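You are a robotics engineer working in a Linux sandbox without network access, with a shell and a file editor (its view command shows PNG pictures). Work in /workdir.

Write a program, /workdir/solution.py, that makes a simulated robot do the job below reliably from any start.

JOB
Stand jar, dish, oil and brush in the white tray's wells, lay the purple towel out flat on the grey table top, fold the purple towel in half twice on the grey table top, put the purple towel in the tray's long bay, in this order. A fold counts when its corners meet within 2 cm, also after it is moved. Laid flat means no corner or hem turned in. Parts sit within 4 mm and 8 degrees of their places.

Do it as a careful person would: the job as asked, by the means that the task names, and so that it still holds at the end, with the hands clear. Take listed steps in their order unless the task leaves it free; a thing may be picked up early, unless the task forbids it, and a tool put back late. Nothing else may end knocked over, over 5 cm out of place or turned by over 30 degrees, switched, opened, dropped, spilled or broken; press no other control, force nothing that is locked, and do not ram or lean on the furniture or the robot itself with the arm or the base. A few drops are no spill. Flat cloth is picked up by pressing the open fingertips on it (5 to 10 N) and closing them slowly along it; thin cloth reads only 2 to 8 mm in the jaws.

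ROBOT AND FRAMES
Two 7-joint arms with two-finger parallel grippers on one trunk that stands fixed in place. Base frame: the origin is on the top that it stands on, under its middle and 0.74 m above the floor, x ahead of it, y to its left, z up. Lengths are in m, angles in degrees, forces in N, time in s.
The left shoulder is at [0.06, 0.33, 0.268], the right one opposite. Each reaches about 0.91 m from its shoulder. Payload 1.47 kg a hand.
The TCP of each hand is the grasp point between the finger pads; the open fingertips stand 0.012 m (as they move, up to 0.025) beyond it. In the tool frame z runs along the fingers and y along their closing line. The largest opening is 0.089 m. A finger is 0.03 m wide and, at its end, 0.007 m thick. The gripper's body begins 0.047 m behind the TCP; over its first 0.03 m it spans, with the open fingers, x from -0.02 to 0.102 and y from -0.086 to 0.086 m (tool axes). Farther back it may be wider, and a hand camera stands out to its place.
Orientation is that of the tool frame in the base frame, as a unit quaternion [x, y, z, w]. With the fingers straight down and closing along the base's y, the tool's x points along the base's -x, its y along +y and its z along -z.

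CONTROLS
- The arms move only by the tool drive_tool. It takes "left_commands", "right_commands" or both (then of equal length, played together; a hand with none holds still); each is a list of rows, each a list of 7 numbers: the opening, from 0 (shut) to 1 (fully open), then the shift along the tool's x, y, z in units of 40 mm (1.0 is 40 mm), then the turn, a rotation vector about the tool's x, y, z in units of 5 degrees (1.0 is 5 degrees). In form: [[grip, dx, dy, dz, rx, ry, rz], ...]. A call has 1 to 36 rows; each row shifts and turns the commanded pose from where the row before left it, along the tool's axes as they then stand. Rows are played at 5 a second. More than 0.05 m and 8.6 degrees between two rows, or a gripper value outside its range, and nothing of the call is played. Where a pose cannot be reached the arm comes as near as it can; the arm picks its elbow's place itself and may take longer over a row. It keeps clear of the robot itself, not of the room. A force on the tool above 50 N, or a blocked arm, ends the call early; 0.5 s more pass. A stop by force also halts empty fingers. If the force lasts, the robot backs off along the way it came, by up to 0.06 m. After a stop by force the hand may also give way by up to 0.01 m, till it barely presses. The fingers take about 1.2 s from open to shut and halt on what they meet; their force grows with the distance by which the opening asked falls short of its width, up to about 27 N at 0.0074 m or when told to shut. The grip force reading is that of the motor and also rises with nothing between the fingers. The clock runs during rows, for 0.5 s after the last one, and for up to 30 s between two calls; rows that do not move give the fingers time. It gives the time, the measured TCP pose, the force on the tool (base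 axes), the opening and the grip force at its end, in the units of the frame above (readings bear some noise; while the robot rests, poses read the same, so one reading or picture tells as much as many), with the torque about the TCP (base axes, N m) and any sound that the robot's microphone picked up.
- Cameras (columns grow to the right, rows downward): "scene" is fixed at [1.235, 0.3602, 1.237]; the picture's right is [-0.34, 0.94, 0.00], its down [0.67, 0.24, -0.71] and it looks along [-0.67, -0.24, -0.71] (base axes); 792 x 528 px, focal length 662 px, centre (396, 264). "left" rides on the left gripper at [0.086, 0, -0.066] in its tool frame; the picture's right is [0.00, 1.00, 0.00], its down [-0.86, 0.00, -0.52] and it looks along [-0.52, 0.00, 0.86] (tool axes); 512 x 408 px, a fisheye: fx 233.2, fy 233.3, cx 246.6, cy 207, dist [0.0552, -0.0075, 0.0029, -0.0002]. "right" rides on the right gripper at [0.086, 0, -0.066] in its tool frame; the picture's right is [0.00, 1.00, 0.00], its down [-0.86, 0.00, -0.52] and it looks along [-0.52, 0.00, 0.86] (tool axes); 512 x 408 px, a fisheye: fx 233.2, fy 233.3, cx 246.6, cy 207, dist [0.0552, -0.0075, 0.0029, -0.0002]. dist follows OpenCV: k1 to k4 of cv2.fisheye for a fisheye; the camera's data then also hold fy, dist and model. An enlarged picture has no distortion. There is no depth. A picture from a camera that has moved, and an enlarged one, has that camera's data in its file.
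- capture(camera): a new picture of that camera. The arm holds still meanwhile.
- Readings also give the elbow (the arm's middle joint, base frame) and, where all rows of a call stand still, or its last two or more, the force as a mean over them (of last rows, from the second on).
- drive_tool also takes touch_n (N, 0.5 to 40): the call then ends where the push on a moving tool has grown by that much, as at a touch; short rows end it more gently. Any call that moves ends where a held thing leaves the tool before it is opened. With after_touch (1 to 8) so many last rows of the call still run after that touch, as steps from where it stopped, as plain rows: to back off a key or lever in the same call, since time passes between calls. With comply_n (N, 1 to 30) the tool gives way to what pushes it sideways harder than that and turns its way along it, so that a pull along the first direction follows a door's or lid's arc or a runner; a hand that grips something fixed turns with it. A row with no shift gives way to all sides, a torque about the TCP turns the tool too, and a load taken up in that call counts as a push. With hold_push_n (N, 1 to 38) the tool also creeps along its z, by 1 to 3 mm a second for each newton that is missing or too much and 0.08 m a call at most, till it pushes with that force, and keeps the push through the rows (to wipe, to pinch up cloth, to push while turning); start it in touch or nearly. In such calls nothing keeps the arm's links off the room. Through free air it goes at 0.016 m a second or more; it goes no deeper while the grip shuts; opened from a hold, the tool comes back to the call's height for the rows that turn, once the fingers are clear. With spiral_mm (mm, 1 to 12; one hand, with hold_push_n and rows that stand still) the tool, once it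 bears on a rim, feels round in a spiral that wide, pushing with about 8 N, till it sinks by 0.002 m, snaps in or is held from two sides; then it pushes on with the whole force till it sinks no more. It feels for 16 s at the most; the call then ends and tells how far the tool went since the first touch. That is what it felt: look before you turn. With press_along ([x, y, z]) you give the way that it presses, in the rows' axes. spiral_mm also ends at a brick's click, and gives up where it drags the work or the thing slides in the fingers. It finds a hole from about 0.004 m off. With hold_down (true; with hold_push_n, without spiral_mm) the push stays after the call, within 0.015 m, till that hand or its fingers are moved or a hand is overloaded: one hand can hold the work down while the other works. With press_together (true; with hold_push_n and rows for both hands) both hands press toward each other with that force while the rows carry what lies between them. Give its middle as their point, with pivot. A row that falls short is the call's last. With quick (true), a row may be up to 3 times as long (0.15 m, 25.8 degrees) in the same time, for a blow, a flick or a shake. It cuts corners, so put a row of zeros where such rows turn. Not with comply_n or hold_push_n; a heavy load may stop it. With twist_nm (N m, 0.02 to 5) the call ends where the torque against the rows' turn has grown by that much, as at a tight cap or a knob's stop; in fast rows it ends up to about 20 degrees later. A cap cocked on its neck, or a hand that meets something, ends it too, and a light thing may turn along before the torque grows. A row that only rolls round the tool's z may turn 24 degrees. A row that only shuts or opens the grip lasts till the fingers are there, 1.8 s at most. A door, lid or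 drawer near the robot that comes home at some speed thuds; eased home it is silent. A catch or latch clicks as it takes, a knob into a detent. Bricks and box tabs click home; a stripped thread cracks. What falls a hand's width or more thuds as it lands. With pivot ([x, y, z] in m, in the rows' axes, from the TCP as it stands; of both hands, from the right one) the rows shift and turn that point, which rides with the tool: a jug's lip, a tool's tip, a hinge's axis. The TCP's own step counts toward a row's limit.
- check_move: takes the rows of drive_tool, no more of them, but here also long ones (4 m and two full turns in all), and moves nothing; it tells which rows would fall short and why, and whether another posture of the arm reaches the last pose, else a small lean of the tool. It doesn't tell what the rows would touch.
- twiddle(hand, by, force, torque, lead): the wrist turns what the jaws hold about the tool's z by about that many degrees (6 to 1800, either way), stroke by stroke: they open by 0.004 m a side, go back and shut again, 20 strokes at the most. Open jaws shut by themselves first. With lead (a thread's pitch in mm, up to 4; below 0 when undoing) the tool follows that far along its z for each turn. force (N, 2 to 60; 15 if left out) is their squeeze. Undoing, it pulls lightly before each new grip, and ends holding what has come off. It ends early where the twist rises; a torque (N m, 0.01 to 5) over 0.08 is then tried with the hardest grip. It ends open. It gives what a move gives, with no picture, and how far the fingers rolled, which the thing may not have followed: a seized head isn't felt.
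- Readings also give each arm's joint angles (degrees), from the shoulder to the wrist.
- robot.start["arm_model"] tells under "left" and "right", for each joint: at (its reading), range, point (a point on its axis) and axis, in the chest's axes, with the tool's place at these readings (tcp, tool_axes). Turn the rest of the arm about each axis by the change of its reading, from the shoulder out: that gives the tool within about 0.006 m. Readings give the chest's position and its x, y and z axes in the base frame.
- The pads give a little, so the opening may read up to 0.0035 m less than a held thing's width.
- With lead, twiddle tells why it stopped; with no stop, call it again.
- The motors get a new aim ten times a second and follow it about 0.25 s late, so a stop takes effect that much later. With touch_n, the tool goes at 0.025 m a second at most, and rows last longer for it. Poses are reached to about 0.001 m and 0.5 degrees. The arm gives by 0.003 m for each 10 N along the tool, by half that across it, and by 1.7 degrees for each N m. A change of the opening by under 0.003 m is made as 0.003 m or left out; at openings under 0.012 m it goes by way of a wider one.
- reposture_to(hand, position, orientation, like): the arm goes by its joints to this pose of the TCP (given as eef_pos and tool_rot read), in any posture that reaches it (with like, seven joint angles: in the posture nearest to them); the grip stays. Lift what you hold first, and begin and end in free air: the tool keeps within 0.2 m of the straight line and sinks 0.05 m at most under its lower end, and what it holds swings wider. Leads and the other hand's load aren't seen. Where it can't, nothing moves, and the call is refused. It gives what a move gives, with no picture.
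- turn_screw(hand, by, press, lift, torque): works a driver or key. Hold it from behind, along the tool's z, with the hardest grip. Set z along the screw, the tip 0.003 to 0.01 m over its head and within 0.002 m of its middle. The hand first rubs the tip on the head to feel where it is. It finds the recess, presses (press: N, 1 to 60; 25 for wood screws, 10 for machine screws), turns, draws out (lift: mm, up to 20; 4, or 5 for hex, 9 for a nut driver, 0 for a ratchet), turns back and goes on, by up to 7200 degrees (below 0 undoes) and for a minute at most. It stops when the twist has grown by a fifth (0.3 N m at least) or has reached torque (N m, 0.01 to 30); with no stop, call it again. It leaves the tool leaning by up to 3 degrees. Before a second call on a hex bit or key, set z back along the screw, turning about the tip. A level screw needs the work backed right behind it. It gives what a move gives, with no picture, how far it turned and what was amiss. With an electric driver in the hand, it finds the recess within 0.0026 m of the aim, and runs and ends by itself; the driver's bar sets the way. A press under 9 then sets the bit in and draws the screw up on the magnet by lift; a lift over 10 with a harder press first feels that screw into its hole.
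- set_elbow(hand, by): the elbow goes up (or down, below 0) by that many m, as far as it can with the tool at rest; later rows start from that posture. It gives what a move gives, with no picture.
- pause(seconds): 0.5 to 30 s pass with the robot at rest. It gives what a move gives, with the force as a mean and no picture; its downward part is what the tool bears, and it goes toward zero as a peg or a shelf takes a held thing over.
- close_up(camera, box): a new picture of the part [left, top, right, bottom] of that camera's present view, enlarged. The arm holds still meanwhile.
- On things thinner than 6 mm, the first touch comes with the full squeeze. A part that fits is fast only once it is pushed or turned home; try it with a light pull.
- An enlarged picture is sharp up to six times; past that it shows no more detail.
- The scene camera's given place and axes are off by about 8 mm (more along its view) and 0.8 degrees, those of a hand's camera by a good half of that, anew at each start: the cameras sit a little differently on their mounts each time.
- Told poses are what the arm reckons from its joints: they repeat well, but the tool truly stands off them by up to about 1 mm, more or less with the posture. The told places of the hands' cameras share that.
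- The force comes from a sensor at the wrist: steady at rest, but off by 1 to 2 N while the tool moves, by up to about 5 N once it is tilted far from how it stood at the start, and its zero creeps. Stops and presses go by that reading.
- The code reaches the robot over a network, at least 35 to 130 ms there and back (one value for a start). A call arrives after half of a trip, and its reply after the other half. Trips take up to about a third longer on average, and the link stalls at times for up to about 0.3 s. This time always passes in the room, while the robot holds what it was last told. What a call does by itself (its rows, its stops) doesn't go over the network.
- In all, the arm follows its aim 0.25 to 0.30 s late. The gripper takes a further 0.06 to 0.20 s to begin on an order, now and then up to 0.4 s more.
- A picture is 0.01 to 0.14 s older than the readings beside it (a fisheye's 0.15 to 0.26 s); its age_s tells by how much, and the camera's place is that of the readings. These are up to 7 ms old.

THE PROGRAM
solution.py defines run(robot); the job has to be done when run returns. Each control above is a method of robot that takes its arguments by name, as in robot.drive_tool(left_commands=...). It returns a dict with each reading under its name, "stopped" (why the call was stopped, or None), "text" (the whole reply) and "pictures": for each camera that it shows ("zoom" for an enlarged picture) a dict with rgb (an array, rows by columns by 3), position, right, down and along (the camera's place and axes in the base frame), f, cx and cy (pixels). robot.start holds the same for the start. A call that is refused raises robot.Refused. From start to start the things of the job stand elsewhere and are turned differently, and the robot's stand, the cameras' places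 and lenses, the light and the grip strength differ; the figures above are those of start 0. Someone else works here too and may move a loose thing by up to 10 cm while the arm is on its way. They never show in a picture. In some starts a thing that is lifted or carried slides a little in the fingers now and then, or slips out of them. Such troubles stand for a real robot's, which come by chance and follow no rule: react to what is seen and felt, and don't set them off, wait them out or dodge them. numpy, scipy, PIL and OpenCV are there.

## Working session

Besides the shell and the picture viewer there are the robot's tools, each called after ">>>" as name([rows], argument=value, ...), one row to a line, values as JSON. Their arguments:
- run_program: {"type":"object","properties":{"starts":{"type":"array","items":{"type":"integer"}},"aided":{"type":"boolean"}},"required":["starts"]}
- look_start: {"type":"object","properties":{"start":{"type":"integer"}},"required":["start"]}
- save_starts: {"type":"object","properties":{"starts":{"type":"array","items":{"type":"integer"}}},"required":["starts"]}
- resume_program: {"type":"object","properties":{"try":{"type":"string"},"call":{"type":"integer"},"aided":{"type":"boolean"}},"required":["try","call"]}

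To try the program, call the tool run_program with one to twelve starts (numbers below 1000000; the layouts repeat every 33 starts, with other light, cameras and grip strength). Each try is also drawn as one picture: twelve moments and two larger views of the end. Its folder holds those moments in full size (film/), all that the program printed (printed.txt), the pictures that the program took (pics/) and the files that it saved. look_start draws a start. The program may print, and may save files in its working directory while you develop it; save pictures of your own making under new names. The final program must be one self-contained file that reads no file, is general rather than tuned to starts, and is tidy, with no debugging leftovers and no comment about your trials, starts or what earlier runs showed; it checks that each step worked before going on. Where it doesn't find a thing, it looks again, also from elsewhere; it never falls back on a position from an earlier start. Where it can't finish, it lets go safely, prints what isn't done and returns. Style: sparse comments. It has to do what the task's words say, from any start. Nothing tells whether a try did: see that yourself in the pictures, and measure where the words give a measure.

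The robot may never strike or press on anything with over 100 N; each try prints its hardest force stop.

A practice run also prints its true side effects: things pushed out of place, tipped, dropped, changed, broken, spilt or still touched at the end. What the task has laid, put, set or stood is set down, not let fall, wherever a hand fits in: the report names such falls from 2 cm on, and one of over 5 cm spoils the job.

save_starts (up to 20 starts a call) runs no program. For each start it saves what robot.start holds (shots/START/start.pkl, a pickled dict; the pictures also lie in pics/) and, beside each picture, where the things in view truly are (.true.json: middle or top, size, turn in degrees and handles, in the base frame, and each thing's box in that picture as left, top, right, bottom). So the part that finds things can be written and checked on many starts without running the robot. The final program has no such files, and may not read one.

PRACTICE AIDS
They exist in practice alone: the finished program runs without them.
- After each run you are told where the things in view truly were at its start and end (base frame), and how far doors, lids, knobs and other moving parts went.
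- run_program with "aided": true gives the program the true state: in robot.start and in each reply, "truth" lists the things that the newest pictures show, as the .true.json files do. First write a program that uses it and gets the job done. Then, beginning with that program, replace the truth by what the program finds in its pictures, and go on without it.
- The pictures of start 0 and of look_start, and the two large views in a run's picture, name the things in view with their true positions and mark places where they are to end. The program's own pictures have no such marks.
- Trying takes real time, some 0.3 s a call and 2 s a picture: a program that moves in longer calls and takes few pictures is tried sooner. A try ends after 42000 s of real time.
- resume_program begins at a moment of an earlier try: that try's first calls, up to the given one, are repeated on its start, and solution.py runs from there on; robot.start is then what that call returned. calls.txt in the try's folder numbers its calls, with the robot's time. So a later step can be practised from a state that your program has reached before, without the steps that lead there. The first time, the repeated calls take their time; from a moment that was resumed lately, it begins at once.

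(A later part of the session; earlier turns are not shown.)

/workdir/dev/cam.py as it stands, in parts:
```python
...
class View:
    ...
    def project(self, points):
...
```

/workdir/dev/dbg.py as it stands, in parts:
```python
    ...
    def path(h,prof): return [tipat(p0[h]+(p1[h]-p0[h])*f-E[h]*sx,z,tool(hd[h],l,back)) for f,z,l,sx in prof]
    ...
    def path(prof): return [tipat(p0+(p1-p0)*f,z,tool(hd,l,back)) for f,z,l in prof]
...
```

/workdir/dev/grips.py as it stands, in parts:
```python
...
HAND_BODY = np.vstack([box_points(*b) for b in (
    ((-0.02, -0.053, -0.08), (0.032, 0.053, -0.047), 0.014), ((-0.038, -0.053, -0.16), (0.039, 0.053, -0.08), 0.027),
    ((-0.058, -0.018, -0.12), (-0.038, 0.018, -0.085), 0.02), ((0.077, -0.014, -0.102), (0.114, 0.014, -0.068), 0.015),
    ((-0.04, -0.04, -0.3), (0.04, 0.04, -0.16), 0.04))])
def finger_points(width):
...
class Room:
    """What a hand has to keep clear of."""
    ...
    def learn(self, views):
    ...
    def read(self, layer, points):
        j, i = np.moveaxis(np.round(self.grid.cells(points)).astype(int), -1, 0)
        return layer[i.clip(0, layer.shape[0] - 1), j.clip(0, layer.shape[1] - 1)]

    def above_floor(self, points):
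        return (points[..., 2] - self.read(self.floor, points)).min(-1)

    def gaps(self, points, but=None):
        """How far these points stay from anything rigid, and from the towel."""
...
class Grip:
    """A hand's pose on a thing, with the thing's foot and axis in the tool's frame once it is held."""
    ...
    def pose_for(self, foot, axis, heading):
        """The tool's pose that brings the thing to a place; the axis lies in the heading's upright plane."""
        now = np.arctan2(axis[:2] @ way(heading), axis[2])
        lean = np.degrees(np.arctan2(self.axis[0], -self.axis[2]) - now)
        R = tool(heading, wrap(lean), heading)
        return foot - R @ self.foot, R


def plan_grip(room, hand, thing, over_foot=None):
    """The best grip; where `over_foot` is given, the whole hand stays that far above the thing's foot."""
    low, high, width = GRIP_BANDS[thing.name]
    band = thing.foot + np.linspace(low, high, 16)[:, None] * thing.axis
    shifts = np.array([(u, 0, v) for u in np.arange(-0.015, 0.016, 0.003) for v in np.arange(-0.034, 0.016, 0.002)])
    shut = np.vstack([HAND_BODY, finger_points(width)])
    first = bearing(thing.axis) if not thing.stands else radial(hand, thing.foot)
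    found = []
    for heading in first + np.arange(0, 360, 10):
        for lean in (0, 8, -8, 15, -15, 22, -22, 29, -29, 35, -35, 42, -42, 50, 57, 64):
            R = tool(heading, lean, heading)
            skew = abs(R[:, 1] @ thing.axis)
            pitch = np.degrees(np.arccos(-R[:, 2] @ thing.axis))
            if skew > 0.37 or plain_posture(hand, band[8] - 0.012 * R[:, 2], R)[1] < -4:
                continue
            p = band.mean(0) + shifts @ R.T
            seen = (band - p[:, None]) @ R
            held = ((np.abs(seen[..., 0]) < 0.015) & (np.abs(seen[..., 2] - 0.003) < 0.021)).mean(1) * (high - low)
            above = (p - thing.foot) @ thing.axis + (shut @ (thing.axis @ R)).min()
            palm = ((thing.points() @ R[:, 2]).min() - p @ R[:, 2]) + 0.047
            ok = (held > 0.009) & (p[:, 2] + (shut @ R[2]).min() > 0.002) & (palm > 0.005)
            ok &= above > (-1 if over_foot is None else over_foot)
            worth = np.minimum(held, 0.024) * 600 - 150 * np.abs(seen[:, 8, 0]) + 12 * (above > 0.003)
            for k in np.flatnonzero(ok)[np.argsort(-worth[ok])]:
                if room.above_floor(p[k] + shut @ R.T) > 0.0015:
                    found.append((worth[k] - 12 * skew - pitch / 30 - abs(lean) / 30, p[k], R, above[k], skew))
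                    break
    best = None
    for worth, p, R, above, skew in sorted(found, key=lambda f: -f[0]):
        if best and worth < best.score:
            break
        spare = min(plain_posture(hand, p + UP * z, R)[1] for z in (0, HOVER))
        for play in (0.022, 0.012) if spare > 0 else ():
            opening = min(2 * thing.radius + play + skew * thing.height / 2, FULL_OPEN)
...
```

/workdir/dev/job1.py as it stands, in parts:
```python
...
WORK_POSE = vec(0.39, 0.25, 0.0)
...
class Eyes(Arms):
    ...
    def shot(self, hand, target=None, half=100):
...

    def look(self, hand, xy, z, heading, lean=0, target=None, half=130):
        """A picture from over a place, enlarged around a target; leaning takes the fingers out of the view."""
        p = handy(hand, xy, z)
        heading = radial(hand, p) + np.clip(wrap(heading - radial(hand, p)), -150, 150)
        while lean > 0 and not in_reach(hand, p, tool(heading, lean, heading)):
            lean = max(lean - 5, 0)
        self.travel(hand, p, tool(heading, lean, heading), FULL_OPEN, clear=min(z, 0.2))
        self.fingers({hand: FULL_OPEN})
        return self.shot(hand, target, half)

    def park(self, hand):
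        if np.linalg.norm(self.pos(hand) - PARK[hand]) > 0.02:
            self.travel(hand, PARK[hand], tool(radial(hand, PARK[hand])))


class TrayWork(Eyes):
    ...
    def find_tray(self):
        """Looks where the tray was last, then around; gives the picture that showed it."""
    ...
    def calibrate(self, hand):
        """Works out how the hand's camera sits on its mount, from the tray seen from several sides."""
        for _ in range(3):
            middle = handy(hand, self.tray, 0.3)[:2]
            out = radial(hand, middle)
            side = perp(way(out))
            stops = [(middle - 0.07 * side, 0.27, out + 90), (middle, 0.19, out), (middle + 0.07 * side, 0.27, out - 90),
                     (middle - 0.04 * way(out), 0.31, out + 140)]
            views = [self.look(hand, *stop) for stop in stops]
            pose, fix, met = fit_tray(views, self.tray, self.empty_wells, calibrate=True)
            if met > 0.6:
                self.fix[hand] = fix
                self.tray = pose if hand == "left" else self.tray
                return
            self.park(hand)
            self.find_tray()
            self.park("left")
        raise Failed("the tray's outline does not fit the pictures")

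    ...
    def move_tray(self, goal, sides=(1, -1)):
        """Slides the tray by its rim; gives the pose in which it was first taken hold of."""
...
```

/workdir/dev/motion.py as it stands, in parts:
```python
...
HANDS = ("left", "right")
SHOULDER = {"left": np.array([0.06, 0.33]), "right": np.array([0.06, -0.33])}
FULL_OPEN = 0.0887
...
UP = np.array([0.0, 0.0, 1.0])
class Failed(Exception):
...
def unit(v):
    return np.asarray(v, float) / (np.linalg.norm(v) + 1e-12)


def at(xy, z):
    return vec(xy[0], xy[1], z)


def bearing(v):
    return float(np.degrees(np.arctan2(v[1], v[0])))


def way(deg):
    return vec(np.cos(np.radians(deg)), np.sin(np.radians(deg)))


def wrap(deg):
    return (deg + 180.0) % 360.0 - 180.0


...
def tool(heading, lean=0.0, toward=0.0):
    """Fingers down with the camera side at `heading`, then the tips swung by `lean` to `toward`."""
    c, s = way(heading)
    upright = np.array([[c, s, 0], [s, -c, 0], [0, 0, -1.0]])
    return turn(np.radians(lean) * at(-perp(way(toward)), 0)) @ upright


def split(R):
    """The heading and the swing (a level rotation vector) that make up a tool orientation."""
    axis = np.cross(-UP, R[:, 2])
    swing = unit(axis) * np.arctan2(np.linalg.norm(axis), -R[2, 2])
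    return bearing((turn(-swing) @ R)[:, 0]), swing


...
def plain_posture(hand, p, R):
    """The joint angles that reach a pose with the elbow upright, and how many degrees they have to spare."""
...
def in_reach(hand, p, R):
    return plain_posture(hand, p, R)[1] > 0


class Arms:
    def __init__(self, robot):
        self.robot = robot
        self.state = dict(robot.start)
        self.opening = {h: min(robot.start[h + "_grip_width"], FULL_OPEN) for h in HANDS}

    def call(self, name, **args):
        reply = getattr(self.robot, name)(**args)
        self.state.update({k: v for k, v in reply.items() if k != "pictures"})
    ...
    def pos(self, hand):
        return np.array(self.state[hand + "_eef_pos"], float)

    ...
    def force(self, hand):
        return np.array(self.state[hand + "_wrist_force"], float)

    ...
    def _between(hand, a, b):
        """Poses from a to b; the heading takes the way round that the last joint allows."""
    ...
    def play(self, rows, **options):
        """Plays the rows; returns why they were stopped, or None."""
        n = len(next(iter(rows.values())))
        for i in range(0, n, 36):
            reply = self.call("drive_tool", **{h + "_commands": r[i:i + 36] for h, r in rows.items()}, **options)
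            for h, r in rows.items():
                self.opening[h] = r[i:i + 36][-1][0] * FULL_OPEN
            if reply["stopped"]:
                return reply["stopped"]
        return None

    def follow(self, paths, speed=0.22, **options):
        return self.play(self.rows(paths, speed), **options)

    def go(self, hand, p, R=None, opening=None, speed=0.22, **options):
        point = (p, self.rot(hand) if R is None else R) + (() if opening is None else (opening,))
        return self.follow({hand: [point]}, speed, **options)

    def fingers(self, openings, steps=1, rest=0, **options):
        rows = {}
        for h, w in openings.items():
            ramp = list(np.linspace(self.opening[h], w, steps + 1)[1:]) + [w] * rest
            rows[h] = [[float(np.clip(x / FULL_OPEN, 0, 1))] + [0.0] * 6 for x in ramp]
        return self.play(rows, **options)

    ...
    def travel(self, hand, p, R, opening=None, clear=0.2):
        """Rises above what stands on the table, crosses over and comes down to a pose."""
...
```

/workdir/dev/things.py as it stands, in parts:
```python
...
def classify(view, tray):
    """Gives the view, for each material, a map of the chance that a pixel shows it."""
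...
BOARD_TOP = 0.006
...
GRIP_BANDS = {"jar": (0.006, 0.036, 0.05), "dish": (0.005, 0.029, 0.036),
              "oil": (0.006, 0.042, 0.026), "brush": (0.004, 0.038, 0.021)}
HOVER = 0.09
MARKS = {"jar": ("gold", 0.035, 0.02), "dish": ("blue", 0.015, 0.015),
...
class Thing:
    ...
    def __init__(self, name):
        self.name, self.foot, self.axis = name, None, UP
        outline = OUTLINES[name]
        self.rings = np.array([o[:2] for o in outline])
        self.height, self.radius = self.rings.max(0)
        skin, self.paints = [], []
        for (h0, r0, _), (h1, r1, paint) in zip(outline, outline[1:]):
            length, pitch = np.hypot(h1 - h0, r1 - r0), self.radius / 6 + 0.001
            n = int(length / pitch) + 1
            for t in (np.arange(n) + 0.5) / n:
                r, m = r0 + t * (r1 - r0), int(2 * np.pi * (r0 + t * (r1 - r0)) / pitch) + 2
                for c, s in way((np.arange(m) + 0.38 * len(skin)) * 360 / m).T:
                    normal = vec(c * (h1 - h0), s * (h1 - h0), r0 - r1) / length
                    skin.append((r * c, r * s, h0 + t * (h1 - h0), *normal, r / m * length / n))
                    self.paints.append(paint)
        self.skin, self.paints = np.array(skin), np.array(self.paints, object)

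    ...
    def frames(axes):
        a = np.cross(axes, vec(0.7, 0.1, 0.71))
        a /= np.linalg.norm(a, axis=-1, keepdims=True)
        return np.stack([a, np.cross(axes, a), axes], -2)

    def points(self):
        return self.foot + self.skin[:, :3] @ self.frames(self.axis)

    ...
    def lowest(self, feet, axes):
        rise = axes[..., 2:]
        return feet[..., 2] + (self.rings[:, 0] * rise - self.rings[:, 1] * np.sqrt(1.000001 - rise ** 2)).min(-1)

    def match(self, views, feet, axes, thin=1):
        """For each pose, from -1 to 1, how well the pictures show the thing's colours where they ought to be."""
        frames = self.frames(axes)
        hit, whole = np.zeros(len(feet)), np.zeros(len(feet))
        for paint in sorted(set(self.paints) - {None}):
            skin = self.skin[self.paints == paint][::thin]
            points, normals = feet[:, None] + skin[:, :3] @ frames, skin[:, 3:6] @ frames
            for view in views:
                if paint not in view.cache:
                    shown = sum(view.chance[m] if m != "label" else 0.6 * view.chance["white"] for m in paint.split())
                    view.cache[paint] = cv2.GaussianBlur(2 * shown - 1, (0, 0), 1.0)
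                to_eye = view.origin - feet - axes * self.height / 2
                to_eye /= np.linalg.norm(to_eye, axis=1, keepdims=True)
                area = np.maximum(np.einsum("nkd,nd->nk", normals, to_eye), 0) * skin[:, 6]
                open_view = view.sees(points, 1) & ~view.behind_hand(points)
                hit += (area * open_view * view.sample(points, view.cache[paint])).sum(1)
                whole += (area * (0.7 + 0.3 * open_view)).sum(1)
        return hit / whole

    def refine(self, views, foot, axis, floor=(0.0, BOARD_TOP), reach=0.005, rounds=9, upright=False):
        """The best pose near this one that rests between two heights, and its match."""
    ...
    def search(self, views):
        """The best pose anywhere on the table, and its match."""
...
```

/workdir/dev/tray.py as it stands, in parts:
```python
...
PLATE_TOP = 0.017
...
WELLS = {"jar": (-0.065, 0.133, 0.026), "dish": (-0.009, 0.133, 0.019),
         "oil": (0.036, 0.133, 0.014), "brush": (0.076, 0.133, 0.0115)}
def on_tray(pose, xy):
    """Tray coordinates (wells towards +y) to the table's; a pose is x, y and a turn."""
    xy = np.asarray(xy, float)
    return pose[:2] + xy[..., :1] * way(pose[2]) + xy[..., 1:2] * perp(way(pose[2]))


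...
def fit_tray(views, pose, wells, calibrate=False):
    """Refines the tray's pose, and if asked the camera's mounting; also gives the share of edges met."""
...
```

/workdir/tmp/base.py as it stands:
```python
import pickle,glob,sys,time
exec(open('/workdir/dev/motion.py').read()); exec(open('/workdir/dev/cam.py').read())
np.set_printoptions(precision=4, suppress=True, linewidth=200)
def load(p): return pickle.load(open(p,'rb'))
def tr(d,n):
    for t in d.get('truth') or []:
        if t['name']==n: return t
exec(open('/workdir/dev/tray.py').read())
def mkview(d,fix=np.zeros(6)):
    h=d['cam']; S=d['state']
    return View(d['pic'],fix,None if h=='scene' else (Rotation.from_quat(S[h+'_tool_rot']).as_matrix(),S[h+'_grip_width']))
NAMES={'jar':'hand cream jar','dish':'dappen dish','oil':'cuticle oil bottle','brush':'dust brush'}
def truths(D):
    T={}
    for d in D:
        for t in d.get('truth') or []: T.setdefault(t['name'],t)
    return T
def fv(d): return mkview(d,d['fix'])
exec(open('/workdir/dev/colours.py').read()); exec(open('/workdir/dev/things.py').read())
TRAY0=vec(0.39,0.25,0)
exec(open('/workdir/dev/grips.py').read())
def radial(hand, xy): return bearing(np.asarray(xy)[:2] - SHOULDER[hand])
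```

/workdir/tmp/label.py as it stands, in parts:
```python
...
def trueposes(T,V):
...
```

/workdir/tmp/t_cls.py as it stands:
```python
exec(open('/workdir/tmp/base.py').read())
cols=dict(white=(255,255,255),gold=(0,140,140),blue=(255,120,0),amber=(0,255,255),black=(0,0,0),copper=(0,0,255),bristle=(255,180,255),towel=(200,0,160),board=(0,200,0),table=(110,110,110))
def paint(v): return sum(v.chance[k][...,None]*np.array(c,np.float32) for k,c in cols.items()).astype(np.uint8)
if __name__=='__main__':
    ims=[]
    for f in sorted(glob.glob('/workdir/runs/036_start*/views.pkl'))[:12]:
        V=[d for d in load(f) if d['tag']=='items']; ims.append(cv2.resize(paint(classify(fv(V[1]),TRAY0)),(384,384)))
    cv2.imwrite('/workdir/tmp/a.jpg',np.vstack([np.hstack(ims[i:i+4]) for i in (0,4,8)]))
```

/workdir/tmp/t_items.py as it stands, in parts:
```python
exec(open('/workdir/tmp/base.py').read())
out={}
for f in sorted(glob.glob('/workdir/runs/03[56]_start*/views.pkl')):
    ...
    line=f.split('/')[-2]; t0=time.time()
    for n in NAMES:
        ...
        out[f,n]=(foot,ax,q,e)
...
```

```bash
cd /workdir && python3 - <<'E'
s=open('dev/things.py').read()
s=s.replace('''        hit, whole = np.zeros(len(feet)), np.zeros(len(feet))
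''','''        hit, whole = np.zeros(len(feet)), 0.0
''')
s=s.replace('''                whole += (area * (0.7 + 0.3 * open_view)).sum(1)
''','''                whole += skin[:, 6].sum() * 0.28
''')
s=s.replace('''self.name, self.foot, self.axis = name, None, UP
''','''self.name, self.foot, self.axis, self.views = name, None, UP, []
''')
open('dev/things.py','w').write(s)
s=open('dev/grips.py').read()
s=s.replace("- pitch / 30 - abs(lean) / 30","- (pitch / 40) ** 2 - abs(lean) / 30")
s=s.replace("12 * (above > 0.003)","18 * (above > 0.003)")
open('dev/grips.py','w').write(s)
s=open('dev/job1.py').read()
s=s.replace('''def radial(hand, xy):
    return bearing(np.asarray(xy)[:2] - SHOULDER[hand])


def handy(hand, xy, z):
    """The nearest place to this one that the upright tool reaches with ease."""
    d = np.asarray(xy)[:2] - SHOULDER[hand]
    return at(SHOULDER[hand] + unit(d) * np.clip(np.linalg.norm(d), 0.29, 0.70 - 0.28 * max(z - 0.05, 0)), z)


''','')
a=s.index('    def look(self'); b=s.index('    def park(self')
s=s[:a]+'''    def use(self, hand):
        self.park(HANDS[hand == "left"])

    def look(self, hand, xy, z, heading, target=None, half=130):
        """A picture from over a place, enlarged around a target."""
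        self.use(hand)
        p = handy(hand, xy, z)
        heading = radial(hand, p) + np.clip(wrap(heading - radial(hand, p)), -150, 150)
        self.travel(hand, p, tool(heading), FULL_OPEN, clear=min(z, 0.2))
        self.fingers({hand: FULL_OPEN})
        return self.shot(hand, target, half)

'''+s[b:]
s=s.replace('''            self.park(hand)
            self.find_tray()
            self.park("left")
''','''            self.find_tray()
''')
open('dev/job1.py','w').write(s)
s=open('dev/motion.py').read()
s=s.replace('''class Arms:''','''def radial(hand, xy):
    return bearing(np.asarray(xy)[:2] - SHOULDER[hand])


def handy(hand, xy, z):
    """The nearest place to this one that the upright tool reaches with ease."""
    d = np.asarray(xy)[:2] - SHOULDER[hand]
    return at(SHOULDER[hand] + unit(d) * np.clip(np.linalg.norm(d), 0.29, 0.70 - 0.28 * max(z - 0.05, 0)), z)


class Arms:''')
open('dev/motion.py','w').write(s)
E
cat >> dev/grips.py <<'E'


def plan_place(room, grip, upright):
    """A free spot in the middle of the table, to stand the held thing on or to lay it down the handy way round."""
    hand, thing = grip.hand, grip.thing
    hull = np.vstack([HAND_BODY, finger_points(grip.opening)])
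    best = (-np.inf, None)
    for spot in (vec(x, y) for x in np.arange(0.2, 0.55, 0.04) for y in np.arange(-0.2, 0.02, 0.04)):
        around = np.array([at(spot + r * way(a), 0.005) for a in range(0, 360, 30) for r in (0, 0.03, 0.055)])
        free = min(*room.gaps(around, thing), 0.04)
        if free < 0.005 or room.above_floor(around) < 0.004 or not in_reach("left", at(spot, 0.15), tool(0)):
            continue
        for heading in radial(hand, spot) + np.arange(-160, 161, 20):
            axis = UP if upright else unit(at(way(heading) * np.sign(grip.axis[0]), 0))
            askew = 0 if upright else abs(wrap(bearing(axis) - radial(hand, spot)))
            foot = at(spot, 0) if upright else at(spot, thing.radius) - axis * thing.height / 2
            p, R = grip.pose_for(foot, axis, heading)
            spare = min(plain_posture(hand, p + UP * z, R)[1] for z in (0, HOVER))
            score = 400 * free + min(spare, 15) / 3 - 15 * abs(spot[1] + 0.06) - askew / 12
            score -= abs(wrap(heading - split(grip.R)[0])) / 90
            if spare > 2 and score > best[0]:
                score -= 900 * max(0.02 - min(room.gaps(p + hull @ R.T, thing)), 0)
                score -= 900 * max(-room.above_floor(p + hull @ R.T), 0)
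                best = max(best, (score, (p, R, foot, axis)), key=lambda b: b[0])
    if best[1] is None:
        raise Failed(f"there is no free spot for the {thing.name}")
    return best[1]
E
cat > dev/job2.py <<'E'


SEARCH_ROUND = [("right", vec(0.26, -0.38)), ("right", vec(0.5, -0.36)), ("right", vec(0.3, -0.06)),
                ("left", vec(0.52, 0.05)), ("left", vec(0.3, 0.36)), ("left", vec(0.55, 0.4))]
WELL_DEPTH = 0.013
SEEN = 0.25


class WellWork(TrayWork):
    def __init__(self, robot):
        super().__init__(robot)
        self.room = Room()

    def loose(self):
        return [self.room.things[name] for name in self.empty_wells]

    def survey(self, hand, xy):
        """Looks at a part of the table from three sides and notes the loose things there."""
        r = max(np.linalg.norm(xy[:2] - SHOULDER[hand]), 0.29)
        views = []
        for swing in (6.6 / r, 0, -6.6 / r):
            out = radial(hand, xy) + swing
            view = self.look(hand, SHOULDER[hand] + r * way(out), 0.25, out, at(xy, 0.02), 140)
            views.append(classify(view, self.tray))
        self.room.learn(views)
        for thing in self.loose():
            foot, axis, fit = thing.search(views)
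            if fit > SEEN:
                thing.foot, thing.axis, thing.views = foot, axis, views

    def find(self, thing):
        near = [] if thing.foot is None else [(HANDS[thing.foot[1] < 0], thing.middle)]
        thing.views = []
        for hand, xy in near + SEARCH_ROUND:
            self.survey(hand, xy)
            if thing.views:
                return
        raise Failed(f"the {thing.name} is nowhere to be seen")

    def still_there(self, hand, thing):
        """Looks at a thing from where the hand is; sharpens its pose, or forgets it if it is not there."""
        view = classify(self.shot(hand, thing.middle, 110), self.tray)
        exact = thing.axis[2] == 1 and len(thing.views) < 3
        foot, axis, _ = thing.refine(thing.views[:3] + [view], thing.foot, thing.axis, reach=0.003, upright=exact,
                                     floor=(thing.foot[2],) * 2 if exact else (0.0, BOARD_TOP))
        if thing.match([view], foot[None], axis[None])[0] < SEEN:
            thing.views = []
            return False
        thing.foot, thing.axis, thing.views = foot, axis, thing.views[:3] + [view]
        return True

    def shut_on(self, grip):
        """Comes down from above and closes; tells whether the fingers have the thing."""
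        hand, thing = grip.hand, grip.thing
        self.go(hand, at(grip.p, self.pos(hand)[2]), grip.R, grip.opening)
        if self.go(hand, grip.p, grip.R, touch_n=3):
            if self.pos(hand)[2] > grip.p[2] + 0.005:
                return False
            self.go(hand, self.pos(hand) + UP * 0.002)
        width = GRIP_BANDS[thing.name][2]
        self.fingers({hand: width - 0.002}, steps=4)
        self.fingers({hand: 0}, rest=1)
        return width - 0.005 < self.width(hand) < 2 * thing.radius + 0.004

    def let_go(self, hand, opening, rise=HOVER):
        self.opening[hand] = self.width(hand)
        self.fingers({hand: opening}, steps=3, rest=1)
        self.go(hand, self.pos(hand) + UP * rise, speed=0.12)

    def carry(self, grip, p, R):
        """Lifts the held thing just clear of what is in the way and brings it over a pose; False if it is lost."""
        hand, thing, start = grip.hand, grip.thing, self.pos(grip.hand)
        via = at(handy(hand, start, 0), start[2]) if np.linalg.norm(start[:2] - SHOULDER[hand]) < 0.29 else start
        load = np.vstack([HAND_BODY, finger_points(grip.opening), (thing.points() - grip.p) @ grip.R])
        between = self._between(hand, (via, grip.R), (p, R))[0]
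        poses = [((start + via) / 2, grip.R)] + [between(t) for t in np.linspace(0, 1, 14)]
        for lift in (0.035, 0.06, 0.085, 0.11):
            swept = np.vstack([q + UP * lift + load @ S.T for q, S in poses])
            if min(*self.room.gaps(swept, thing), self.room.above_floor(swept)) > 0.012:
                break
        lost = self.go(hand, start + UP * lift, speed=0.1)
        lost = lost or self.follow({hand: [(via + UP * lift, grip.R), (p + UP * lift, R)]}, 0.16)
        return not lost and self.width(hand) > GRIP_BANDS[thing.name][2] - 0.005

    def give_up_grip(self, grip):
        self.let_go(grip.hand, grip.opening)
        grip.thing.views = []

    def approach(self, grip):
        self.use(grip.hand)
        self.travel(grip.hand, grip.p + UP * HOVER, grip.R, max(grip.opening, 0.07), clear=grip.p[2] + HOVER + 0.04)
        return self.still_there(grip.hand, grip.thing)

    def fetch(self, grip):
        """Brings a thing to the middle of the table: stood up, or else laid so that it can be stood up."""
        hand, thing = grip.hand, grip.thing
        if not self.approach(grip):
            return
        grip = plan_grip(self.room, hand, thing, near=grip) or grip
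        p, R, foot, axis = plan_place(self.room, grip, grip.over_foot > 0.003)
        if not (self.shut_on(grip) and self.carry(grip, p, R)):
            return self.give_up_grip(grip)
        self.go(hand, p + UP * 0.015, R, speed=0.08, touch_n=3) or self.go(hand, p - UP * 0.008, R, speed=0.012, touch_n=2)
        self.let_go(hand, grip.opening)
        thing.foot, thing.axis, thing.views = foot, axis, []
        if axis[2] == 1:
            self.go(hand, self.pos(hand) + UP * 0.03)
            thing.staged = True

    def seat(self, thing):
        """Takes a standing thing from above and lowers it into its well."""
        hand, (x, y, _) = "left", WELLS[thing.name]
        self.measure_wells()
        height = SEAT_GRIP[thing.name]
        R, opening = tool(self.tray[2]), min(2 * thing.radius + 0.022, FULL_OPEN)
        across = tool(self.tray[2] - 90)
        if not self.approach(Grip(hand, thing, thing.foot + UP * height, across, opening, 0, 0)):
            return
        grip = Grip(hand, thing, thing.foot + UP * height, across, opening, 0, 0)
        if not self.shut_on(grip):
            return self.give_up_grip(grip)
        self.let_go(hand, opening, 0.0)
        self.go(hand, grip.p, R)
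        grip = Grip(hand, thing, grip.p, R, opening, 0, 0)
        well = at(on_tray(self.tray, (x, y)), PLATE_TOP + height)
        if not (self.shut_on(grip) and self.carry(grip, well - UP * 0.012, R)):
            return self.give_up_grip(grip)
        self.go(hand, well + UP * 0.006, R, speed=0.08)
        self.shot(hand, well - UP * height, 70)
        self.go(hand, well - UP * (WELL_DEPTH + 0.004), R, speed=0.012, touch_n=3)
        print("  sunk", thing.name, (well - self.pos(hand)) * 1000, self.force(hand), self.state["left_ft_torque"], self.width(hand))
        if self.pos(hand)[2] > well[2] - 0.007:
            o = self.call("drive_tool", left_commands=[[0.0] * 7] * 3, hold_push_n=8, spiral_mm=4)
            print("  spiral", (well - self.pos(hand)) * 1000, o["stopped"], o["text"][:300])
        self.shot(hand, well - UP * height, 70)
        self.let_go(hand, 2 * thing.radius + 0.012)
        self.shot(hand, well - UP * height, 100)
        thing.foot, thing.axis = at(well, PLATE_TOP - WELL_DEPTH), UP
        self.empty_wells.remove(thing.name)

    def measure_wells(self):
        """Two close looks from opposite sides, so that the camera's own error cancels."""
        for _ in range(3):
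            row = on_tray(self.tray, (0, WELLS["jar"][1]))
            views = [self.look("left", row, 0.15, self.tray[2] + side, at(row, PLATE_TOP), 120) for side in (90, -90)]
            pose, _, met = fit_tray(views, self.tray, self.empty_wells)
            print("  wells", pose, met)
            if met > 0.3:
                self.tray = pose
                return
            self.move_tray(WORK_POSE)
        raise Failed("the wells are not where the tray's outline puts them")

    def ready(self, thing):
        """Whether the left hand can take the thing from straight above."""
        if thing.axis[2] < 0.99 or not all(in_reach("left", at(thing.foot, z), tool(-45)) for z in (0.04, 0.18)):
            return False
        around = np.array([thing.foot + at(way(a) * (thing.radius + 0.025), 0.02) for a in range(0, 360, 20)])
        return min(self.room.gaps(around, thing)) > 0.008 and thing.foot[1] > -0.22

    def fill_wells(self):
        for _ in range(30):
            if not self.empty_wells:
                return
            thing = self.loose()[0]
            if not thing.views and not thing.staged:
                self.find(thing)
            thing.staged = False
            self.room.survey(self.tray)
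            if self.ready(thing):
                self.seat(thing)
                continue
            plans = []
            for other in self.loose():
                if other.views and not self.ready(other) and (not plans or plans[0].score < 12):
                    grip = plan_grip(self.room, HANDS[other.foot[1] < 0.05], other)
                    plans += [grip] if grip else []
            if not plans:
                raise Failed(f"no finger room around the {thing.name}")
            self.fetch(max(plans, key=lambda g: g.score + 6 * (g.thing is thing)))
        raise Failed("the wells could not be filled")
E
python3 - <<'E'
s=open('/workdir/dev/things.py').read()
s=s.replace("HOVER = 0.09","SEAT_GRIP = {\"jar\": 0.04, \"dish\": 0.0405, \"oil\": 0.045, \"brush\": 0.055}\nHOVER = 0.09")
s=s.replace("self.views = name, None, UP, []","self.views, self.staged = name, None, UP, [], False")
open('/workdir/dev/things.py','w').write(s)
s=open('/workdir/dev/grips.py').read()
s=s.replace('''def plan_grip(room, hand, thing, over_foot=None):
    """The best grip; where `over_foot` is given, the whole hand stays that far above the thing's foot."""''','''def plan_grip(room, hand, thing, near=None):
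    """The best grip, if asked close to an earlier one; those count more that let the thing be stood up."""''')
s=s.replace('''            ok &= above > (-1 if over_foot is None else over_foot)
''','')
s=s.replace('''            if skew > 0.37 or''','''            if near and Rotation.from_matrix(near.R.T @ R).magnitude() > 0.3:
                continue
            if skew > 0.37 or''')
open('/workdir/dev/grips.py','w').write(s)
E
cat > dev/e21.py <<'E'
class Rec(WellWork):
    D=[]; tag=''; T={}
    def call(self,name,**a):
        o=super().call(name,**a)
        if (o.get('stopped') and 'touch' not in o['stopped']) or 'leant' in o['text'] or 'short' in o['text']: print('!!',self.state['time'],name,o.get('stopped'),[l for l in o['text'].split('\n') if 'leant' in l or 'short' in l])
        if name in('capture','close_up'):
            for t in o.get('truth') or []: self.T[t['name']]=t
            self.D.append(dict(tag=self.tag,cam=a['camera'],pic=list(o['pictures'].values())[0],truth=o.get('truth'),state={k:v for k,v in self.state.items() if k!='truth'},fix=self.fix.get(a['camera'])))
        return o
    def err(self,th):
        t=self.T.get({'jar':'hand cream jar','dish':'dappen dish','oil':'cuticle oil bottle','brush':'dust brush'}[th.name])
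        return '%s e%s tilt %.0f/%s'%(th.name,np.round((th.middle-t['centre'])*1000),np.degrees(np.arccos(th.axis[2])),t['tilt']) if t and th.foot is not None else th.name+' ?'
    def survey(self,hand,xy):
        self.tag='items'; super().survey(hand,xy); self.tag=''
        print('survey',self.state['time'],xy,*['| '+self.err(t)+' %.2f'%t.match(t.views,t.foot[None],t.axis[None])[0] for t in self.loose() if t.views])
    def still_there(self,hand,th):
        self.tag='hover'; ok=super().still_there(hand,th); self.tag=''
        print(' hover',ok,self.err(th),ok and '%.2f'%th.match(th.views[-1:],th.foot[None],th.axis[None])[0]); return ok
    def shut_on(self,g):
        ok=super().shut_on(g); hd=split(g.R)[0]
        print(' shut',self.state['time'],g.hand,g.thing.name,ok,'w %.1f'%(self.width(g.hand)*1000),'sc %.0f hd %.0f lean %.0f pitch %.0f'%(g.score,hd,np.degrees(np.arcsin(g.R[:2,2]@way(hd))),np.degrees(np.arctan2(g.axis[0],-g.axis[2]))),'dz %.1f'%((self.pos(g.hand)-g.p)[2]*1000)); return ok
    def carry(self,g,p,R):
        ok=super().carry(g,p,R); print(' carried',ok,p,'hd %.0f'%split(R)[0],'miss',np.round((self.pos(g.hand)-p)*1000),'j',self.state[g.hand+'_joint angles']); return ok
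def run(robot):
    A=Rec(robot)
    try:
        A.find_tray(); A.calibrate('left')
        home=A.move_tray(WORK_POSE); print('now',A.tray,A.state['time'])
        A.calibrate('right')
        A.fill_wells(); print('done',A.state['time'])
    finally:
        pickle.dump(A.D,open('views.pkl','wb'))
E
cat > dev/b.sh <<'E'
#!/bin/bash
cd /workdir/dev; ./mk.sh dev/motion.py dev/cam.py dev/tray.py dev/colours.py dev/things.py dev/grips.py dev/job1.py dev/job2.py "$@"
E
chmod +x dev/b.sh; dev/b.sh dev/dbg0.py dev/e21.py; sed -i '/^def radial/d' tmp/base.py; python3 tmp/t_items.py
```

```text
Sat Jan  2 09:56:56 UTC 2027
035_start0 | jar 0.58 e  -1   0   1 tilt 14/13 | dis 0.71 e  -1  -1  -0 tilt 19/20 | oil 0.36 e   0   0   0 tilt  1/ 0 | bru 0.24 e   0  -1   1 tilt 85/86 1.2s
035_start1 | jar 0.65 e  -0  -0   0 tilt 13/14 | dis 0.49 e  -1  -0  -0 tilt 14/17 | oil 0.45 e  -1  -0   0 tilt  1/ 0 | bru 0.69 e   0  -1   1 tilt 86/86 1.0s
035_start2 | jar 0.57 e  -2  -1  -1 tilt  3/ 0 | dis 0.79 e  -0   0   1 tilt  5/ 0 | oil 0.42 e  -1   0   0 tilt  1/ 0 | bru 0.36 e  -0  -0   3 tilt 86/86 1.3s
036_start11 | jar 0.46 e  -0   1  -5 tilt  1/ 0 | dis 0.49 e   2  -1  -1 tilt 19/ 0 | oil 0.26 e   5   1   0 tilt 92/90 | bru 0.27 e   3   1   1 tilt 87/86 1.2s
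036_start13 | jar 0.45 e  -1   0  -3 tilt  2/ 0 | dis 0.77 e   2  -1   0 tilt 21/21 | oil 0.28 e   1  -0   0 tilt 90/90 | bru 0.28 e  -2  -1  -2 tilt  3/ 0 1.2s
036_start17 | jar 0.31 e  -2   1  -0 tilt  2/ 0 | dis 0.37 e  -0   0  -1 tilt 13/19 | oil 0.57 e  -0   0   0 tilt 92/90 | bru 0.55 e  -0  -0   1 tilt 86/86 1.3s
036_start20 | jar 0.12 e   0   1  -3 tilt  3/13 | dis 0.54 e  -0   0  -0 tilt 14/17 | oil 0.11 e  -1   1   0 tilt  2/ 0 | bru 0.42 e   1   0   2 tilt 87/86 1.2s
036_start21 | jar 0.39 e  -1  -1   0 tilt  9/11 | dis 0.60 e  -0  -1   0 tilt  3/ 0 | oil 0.20 e  -2  -0  -1 tilt  1/ 0 | bru 0.21 e  -4  -0  -3 tilt  1/ 0 1.1s
036_start23 | jar 0.41 e   0  -1  -0 tilt 12/13 | dis 0.44 e  -1   0   0 tilt 27/ 0 | oil 0.68 e   0   0   1 tilt 87/88 | bru 0.37 e  -0   0   0 tilt 86/86 1.3s
036_start24 | jar 0.51 e  -0  -0   1 tilt 15/13 | dis 0.52 e  -2   0  -1 tilt 23/ 0 | oil 0.15 e   0   0   1 tilt 94/90 | bru 0.42 e  -1   1   1 tilt 87/86 1.0s
036_start28 | jar 0.42 e  -2   1  -4 tilt  3/ 0 | dis 0.69 e   2   0   0 tilt  4/ 0 | oil 0.19 e  -2  -1  -3 tilt  1/ 0 | bru 0.40 e   2  -0   1 tilt 86/86 1.2s
036_start30 | jar 0.50 e  -3   2  -1 tilt  8/11 | dis 0.71 e  -1   0  -0 tilt 20/21 | oil 0.77 e  -0   1   0 tilt 92/90 | bru 0.32 e  -0   2   0 tilt 86/86 1.2s
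036_start31 | jar 0.39 e  -3   1  -4 tilt  5/ 0 | dis 0.60 e  -2   1   1 tilt 22/ 0 | oil 0.45 e  -0   2  -3 tilt 75/70 | bru 0.55 e   0   1  -1 tilt 84/82 1.2s
036_start4 | jar 0.44 e  -3   0  -3 tilt  2/ 0 | dis 0.57 e  -0  -0   0 tilt 22/20 | oil 0.14 e  -5   0  -4 tilt  3/ 0 | bru 0.34 e  -1   1   1 tilt  5/ 0 1.1s
036_start7 | jar 0.30 e  -1   1  -0 tilt 11/13 | dis 0.39 e  -2  -0  -1 tilt 20/ 0 | oil 0.60 e   1   1   0 tilt 92/90 | bru 0.28 e  -2  -0  -2 tilt  3/ 0 1.4s
```

>>> run_program(starts=[0,3,24], aided=true)

```text
start 0: the program crashed; ended at 90 s after 53 calls; force stops 0; side effects: none; picture: runs/037_start0/film.png
truly, at the start (base frame, m): manicure tray middle [0.312, 0.238, 0.009], turned -98.0 degrees; hand cream jar middle [0.237, -0.255, 0.024], turned 22.0 degrees; dappen dish middle [0.228, -0.388, 0.02], turned -107.0 degrees; cuticle oil bottle middle [0.316, -0.495, 0.044], turned 0.0 degrees; dust brush middle [0.199, -0.51, 0.013], turned -85.0 degrees; purple towel middle [0.48, -0.365, 0.022], its own corners [[0.4, -0.291, 0.027], [0.607, -0.33, 0.004], [0.48, -0.478, 0.003], [0.477, -0.289, 0.007]], 27% lying open; grey table top top [0.225, -0.05, 0.0], turned 90.0 degrees; tray's long bay top [0.276, 0.243, 0.004], turned -98.0 degrees
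truly, at the end (base frame, m): manicure tray middle [0.39, 0.249, 0.009], turned 0.0 degrees; hand cream jar middle [0.237, -0.255, 0.024], turned 22.0 degrees; dappen dish middle [0.228, -0.388, 0.02], turned -107.0 degrees; cuticle oil bottle middle [0.316, -0.495, 0.044], turned 0.0 degrees; dust brush middle [0.199, -0.51, 0.013], turned -85.0 degrees; purple towel middle [0.48, -0.365, 0.022], its own corners [[0.4, -0.291, 0.027], [0.607, -0.33, 0.004], [0.48, -0.478, 0.003], [0.477, -0.289, 0.007]], 27% lying open; grey table top top [0.225, -0.05, 0.0], turned 90.0 degrees; tray's long bay top [0.39, 0.213, 0.004], turned 0.0 degrees; care board middle [0.279, -0.385, 0.003], turned 93.0 degrees
now [0.3906 0.2489 0.183 ] 56.0
survey 89.8 [ 0.26 -0.38] | jar e[-1.  0.  0.] tilt 14/13 0.49 | dish e[-1. -1. -1.] tilt 16/20 0.89 | oil e[-1. -0.  0.] tilt 2/0 0.28 | brush e[ 0. -0.  0.] tilt 86/86 0.50
Traceback (most recent call last):
  File "solution.py", line 1116, in run
    A.fill_wells(); print('done',A.state['time'])
    ~~~~~~~~~~~~^^
  File "solution.py", line 1078, in fill_wells
    grip = plan_grip(self.room, HANDS[other.foot[1] < 0.05], other)
                                ~~~~~^^^^^^^^^^^^^^^^^^^^^^
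TypeError: tuple indices must be integers or slices, not numpy.bool

start 3: the program crashed; ended at 108 s after 66 calls; force stops 0; side effects: none; picture: runs/037_start3/film.png
truly, at the start (base frame, m): manicure tray middle [0.359, 0.288, 0.009], turned -176.0 degrees; hand cream jar middle [0.303, -0.252, 0.024], turned 85.0 degrees; dappen dish middle [0.298, -0.496, 0.021], turned -130.0 degrees; cuticle oil bottle middle [0.29, -0.441, 0.044], turned -80.0 degrees; dust brush middle [0.214, -0.353, 0.038], turned 13.0 degrees; purple towel middle [0.45, -0.299, 0.022], its own corners [[0.372, -0.222, 0.027], [0.578, -0.267, 0.004], [0.447, -0.412, 0.003], [0.449, -0.222, 0.007]], 27% lying open; grey table top top [0.225, -0.05, 0.0], turned 90.0 degrees; tray's long bay top [0.357, 0.324, 0.004], turned -176.0 degrees
truly, at the end (base frame, m): manicure tray middle [0.391, 0.247, 0.009], turned 0.0 degrees; hand cream jar middle [0.303, -0.252, 0.024], turned 85.0 degrees; dappen dish middle [0.298, -0.496, 0.021], turned -130.0 degrees; cuticle oil bottle middle [0.29, -0.441, 0.044], turned -80.0 degrees; dust brush middle [0.214, -0.353, 0.038], turned 13.0 degrees; purple towel middle [0.45, -0.299, 0.022], its own corners [[0.372, -0.222, 0.027], [0.578, -0.267, 0.004], [0.447, -0.412, 0.003], [0.449, -0.222, 0.007]], 27% lying open; grey table top top [0.225, -0.05, 0.0], turned 90.0 degrees; tray's long bay top [0.391, 0.211, 0.004], turned 0.0 degrees; care board middle [0.278, -0.387, 0.003], turned 95.0 degrees
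now [0.3904 0.2499 0.2325] 76.9
survey 108.4 [ 0.26 -0.38] | jar e[-1.  1. -0.] tilt 12/13 0.57 | dish e[-2. -0. -1.] tilt 16/0 0.67 | oil e[-2.  0.  0.] tilt 2/0 0.29 | brush e[-1.  0.  0.] tilt 2/0 0.47
Traceback (most recent call last):
  File "solution.py", line 1116, in run
    A.fill_wells(); print('done',A.state['time'])
    ~~~~~~~~~~~~^^
  File "solution.py", line 1078, in fill_wells
    grip = plan_grip(self.room, HANDS[other.foot[1] < 0.05], other)
                                ~~~~~^^^^^^^^^^^^^^^^^^^^^^
TypeError: tuple indices must be integers or slices, not numpy.bool

start 24: the program crashed; ended at 92 s after 54 calls; force stops 0; side effects: none; picture: runs/037_start24/film.png
truly, at the start (base frame, m): manicure tray middle [0.437, 0.32, 0.009], turned -153.0 degrees; hand cream jar middle [0.212, -0.28, 0.024], turned -122.0 degrees; dappen dish middle [0.282, -0.425, 0.021], turned -115.0 degrees; cuticle oil bottle middle [0.173, -0.387, 0.013], turned 91.0 degrees; dust brush middle [0.179, -0.439, 0.012], turned -102.0 degrees; purple towel middle [0.444, -0.346, 0.022], its own corners [[0.348, -0.293, 0.027], [0.559, -0.282, 0.004], [0.471, -0.456, 0.003], [0.422, -0.273, 0.007]], 27% lying open; grey table top top [0.225, -0.05, 0.0], turned 90.0 degrees; tray's long bay top [0.42, 0.352, 0.004], turned -153.0 degrees; care board middle [0.265, -0.37, 0.003], turned 90.0 degrees
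truly, at the end (base frame, m): manicure tray middle [0.39, 0.249, 0.009], turned 0.0 degrees; hand cream jar middle [0.212, -0.28, 0.024], turned -122.0 degrees; dappen dish middle [0.282, -0.425, 0.021], turned -115.0 degrees; cuticle oil bottle middle [0.173, -0.387, 0.013], turned 91.0 degrees; dust brush middle [0.179, -0.439, 0.012], turned -102.0 degrees; purple towel middle [0.444, -0.346, 0.022], its own corners [[0.348, -0.293, 0.027], [0.559, -0.282, 0.004], [0.471, -0.456, 0.003], [0.422, -0.273, 0.007]], 27% lying open; grey table top top [0.225, -0.05, 0.0], turned 90.0 degrees; tray's long bay top [0.39, 0.213, 0.004], turned 0.0 degrees; care board middle [0.265, -0.37, 0.003], turned 90.0 degrees
now [0.3889 0.2492 0.0959] 59.2
survey 91.9 [ 0.26 -0.38] | jar e[-2. -0.  0.] tilt 14/13 0.67 | dish e[-2.  0. -0.] tilt 25/0 0.67 | oil e[-2.  0.  0.] tilt 93/90 0.48 | brush e[-2.  1.  2.] tilt 88/86 0.61
Traceback (most recent call last):
  File "solution.py", line 1116, in run
    A.fill_wells(); print('done',A.state['time'])
    ~~~~~~~~~~~~^^
  File "solution.py", line 1078, in fill_wells
    grip = plan_grip(self.room, HANDS[other.foot[1] < 0.05], other)
                                ~~~~~^^^^^^^^^^^^^^^^^^^^^^
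TypeError: tuple indices must be integers or slices, not numpy.bool
```

```bash
cd /workdir && sed -i 's/HANDS\[other.foot\[1\] < 0.05\]/HANDS[int(other.foot[1] < 0.05)]/; s/HANDS\[thing.foot\[1\] < 0\]/HANDS[int(thing.foot[1] < 0)]/' dev/job2.py && cat > tmp/t_over.py <<'E'
import sys; sys.path.insert(0,'/workdir/tmp')
from label import *
from t_cls import paint
def crop(v,th,img,size=220,half=0.05):
    c=v.project(th.middle); r=half*v.f[0]/np.linalg.norm(th.middle-v.origin); s=size/2/r
    M=np.array([[s,0,size/2-s*c[0]],[0,s,size/2-s*c[1]]]); o=cv2.warpAffine(img,M,(size,size),flags=cv2.INTER_CUBIC)
    F=th.frames(th.axis)
    for h,rr in th.rings:
        P=th.foot+np.column_stack([rr*way(np.arange(0,360,15)).T,np.full(24,h)])@F
        for u in v.project(P)*s+M[:,2]: cv2.circle(o,tuple(np.round(u).astype(int)),1,(0,0,255),-1)
    return o
rows=[]
for f in sys.argv[1:]:
    D=[d for d in load(f+'/views.pkl') if d['tag']=='items'][:3]; V=[classify(fv(d),TRAY0) for d in D]; P=trueposes(truths(D),V)
    for n in ('dish','oil'):
        th=P[n]; th.foot,th.axis,q=th.refine(V,th.foot,th.axis,upright=th.axis[2]>0.999,reach=0.002,floor=(th.lowest(th.foot,th.axis),)*2)
        rows.append(np.hstack([crop(v,th,im) for v in V for im in (v.rgb[...,::-1].copy(),paint(v))]))
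cv2.imwrite('/workdir/tmp/a.jpg',np.vstack(rows))
E
python3 tmp/t_over.py runs/037_start3 runs/037_start24
```

```text
(no output)
```

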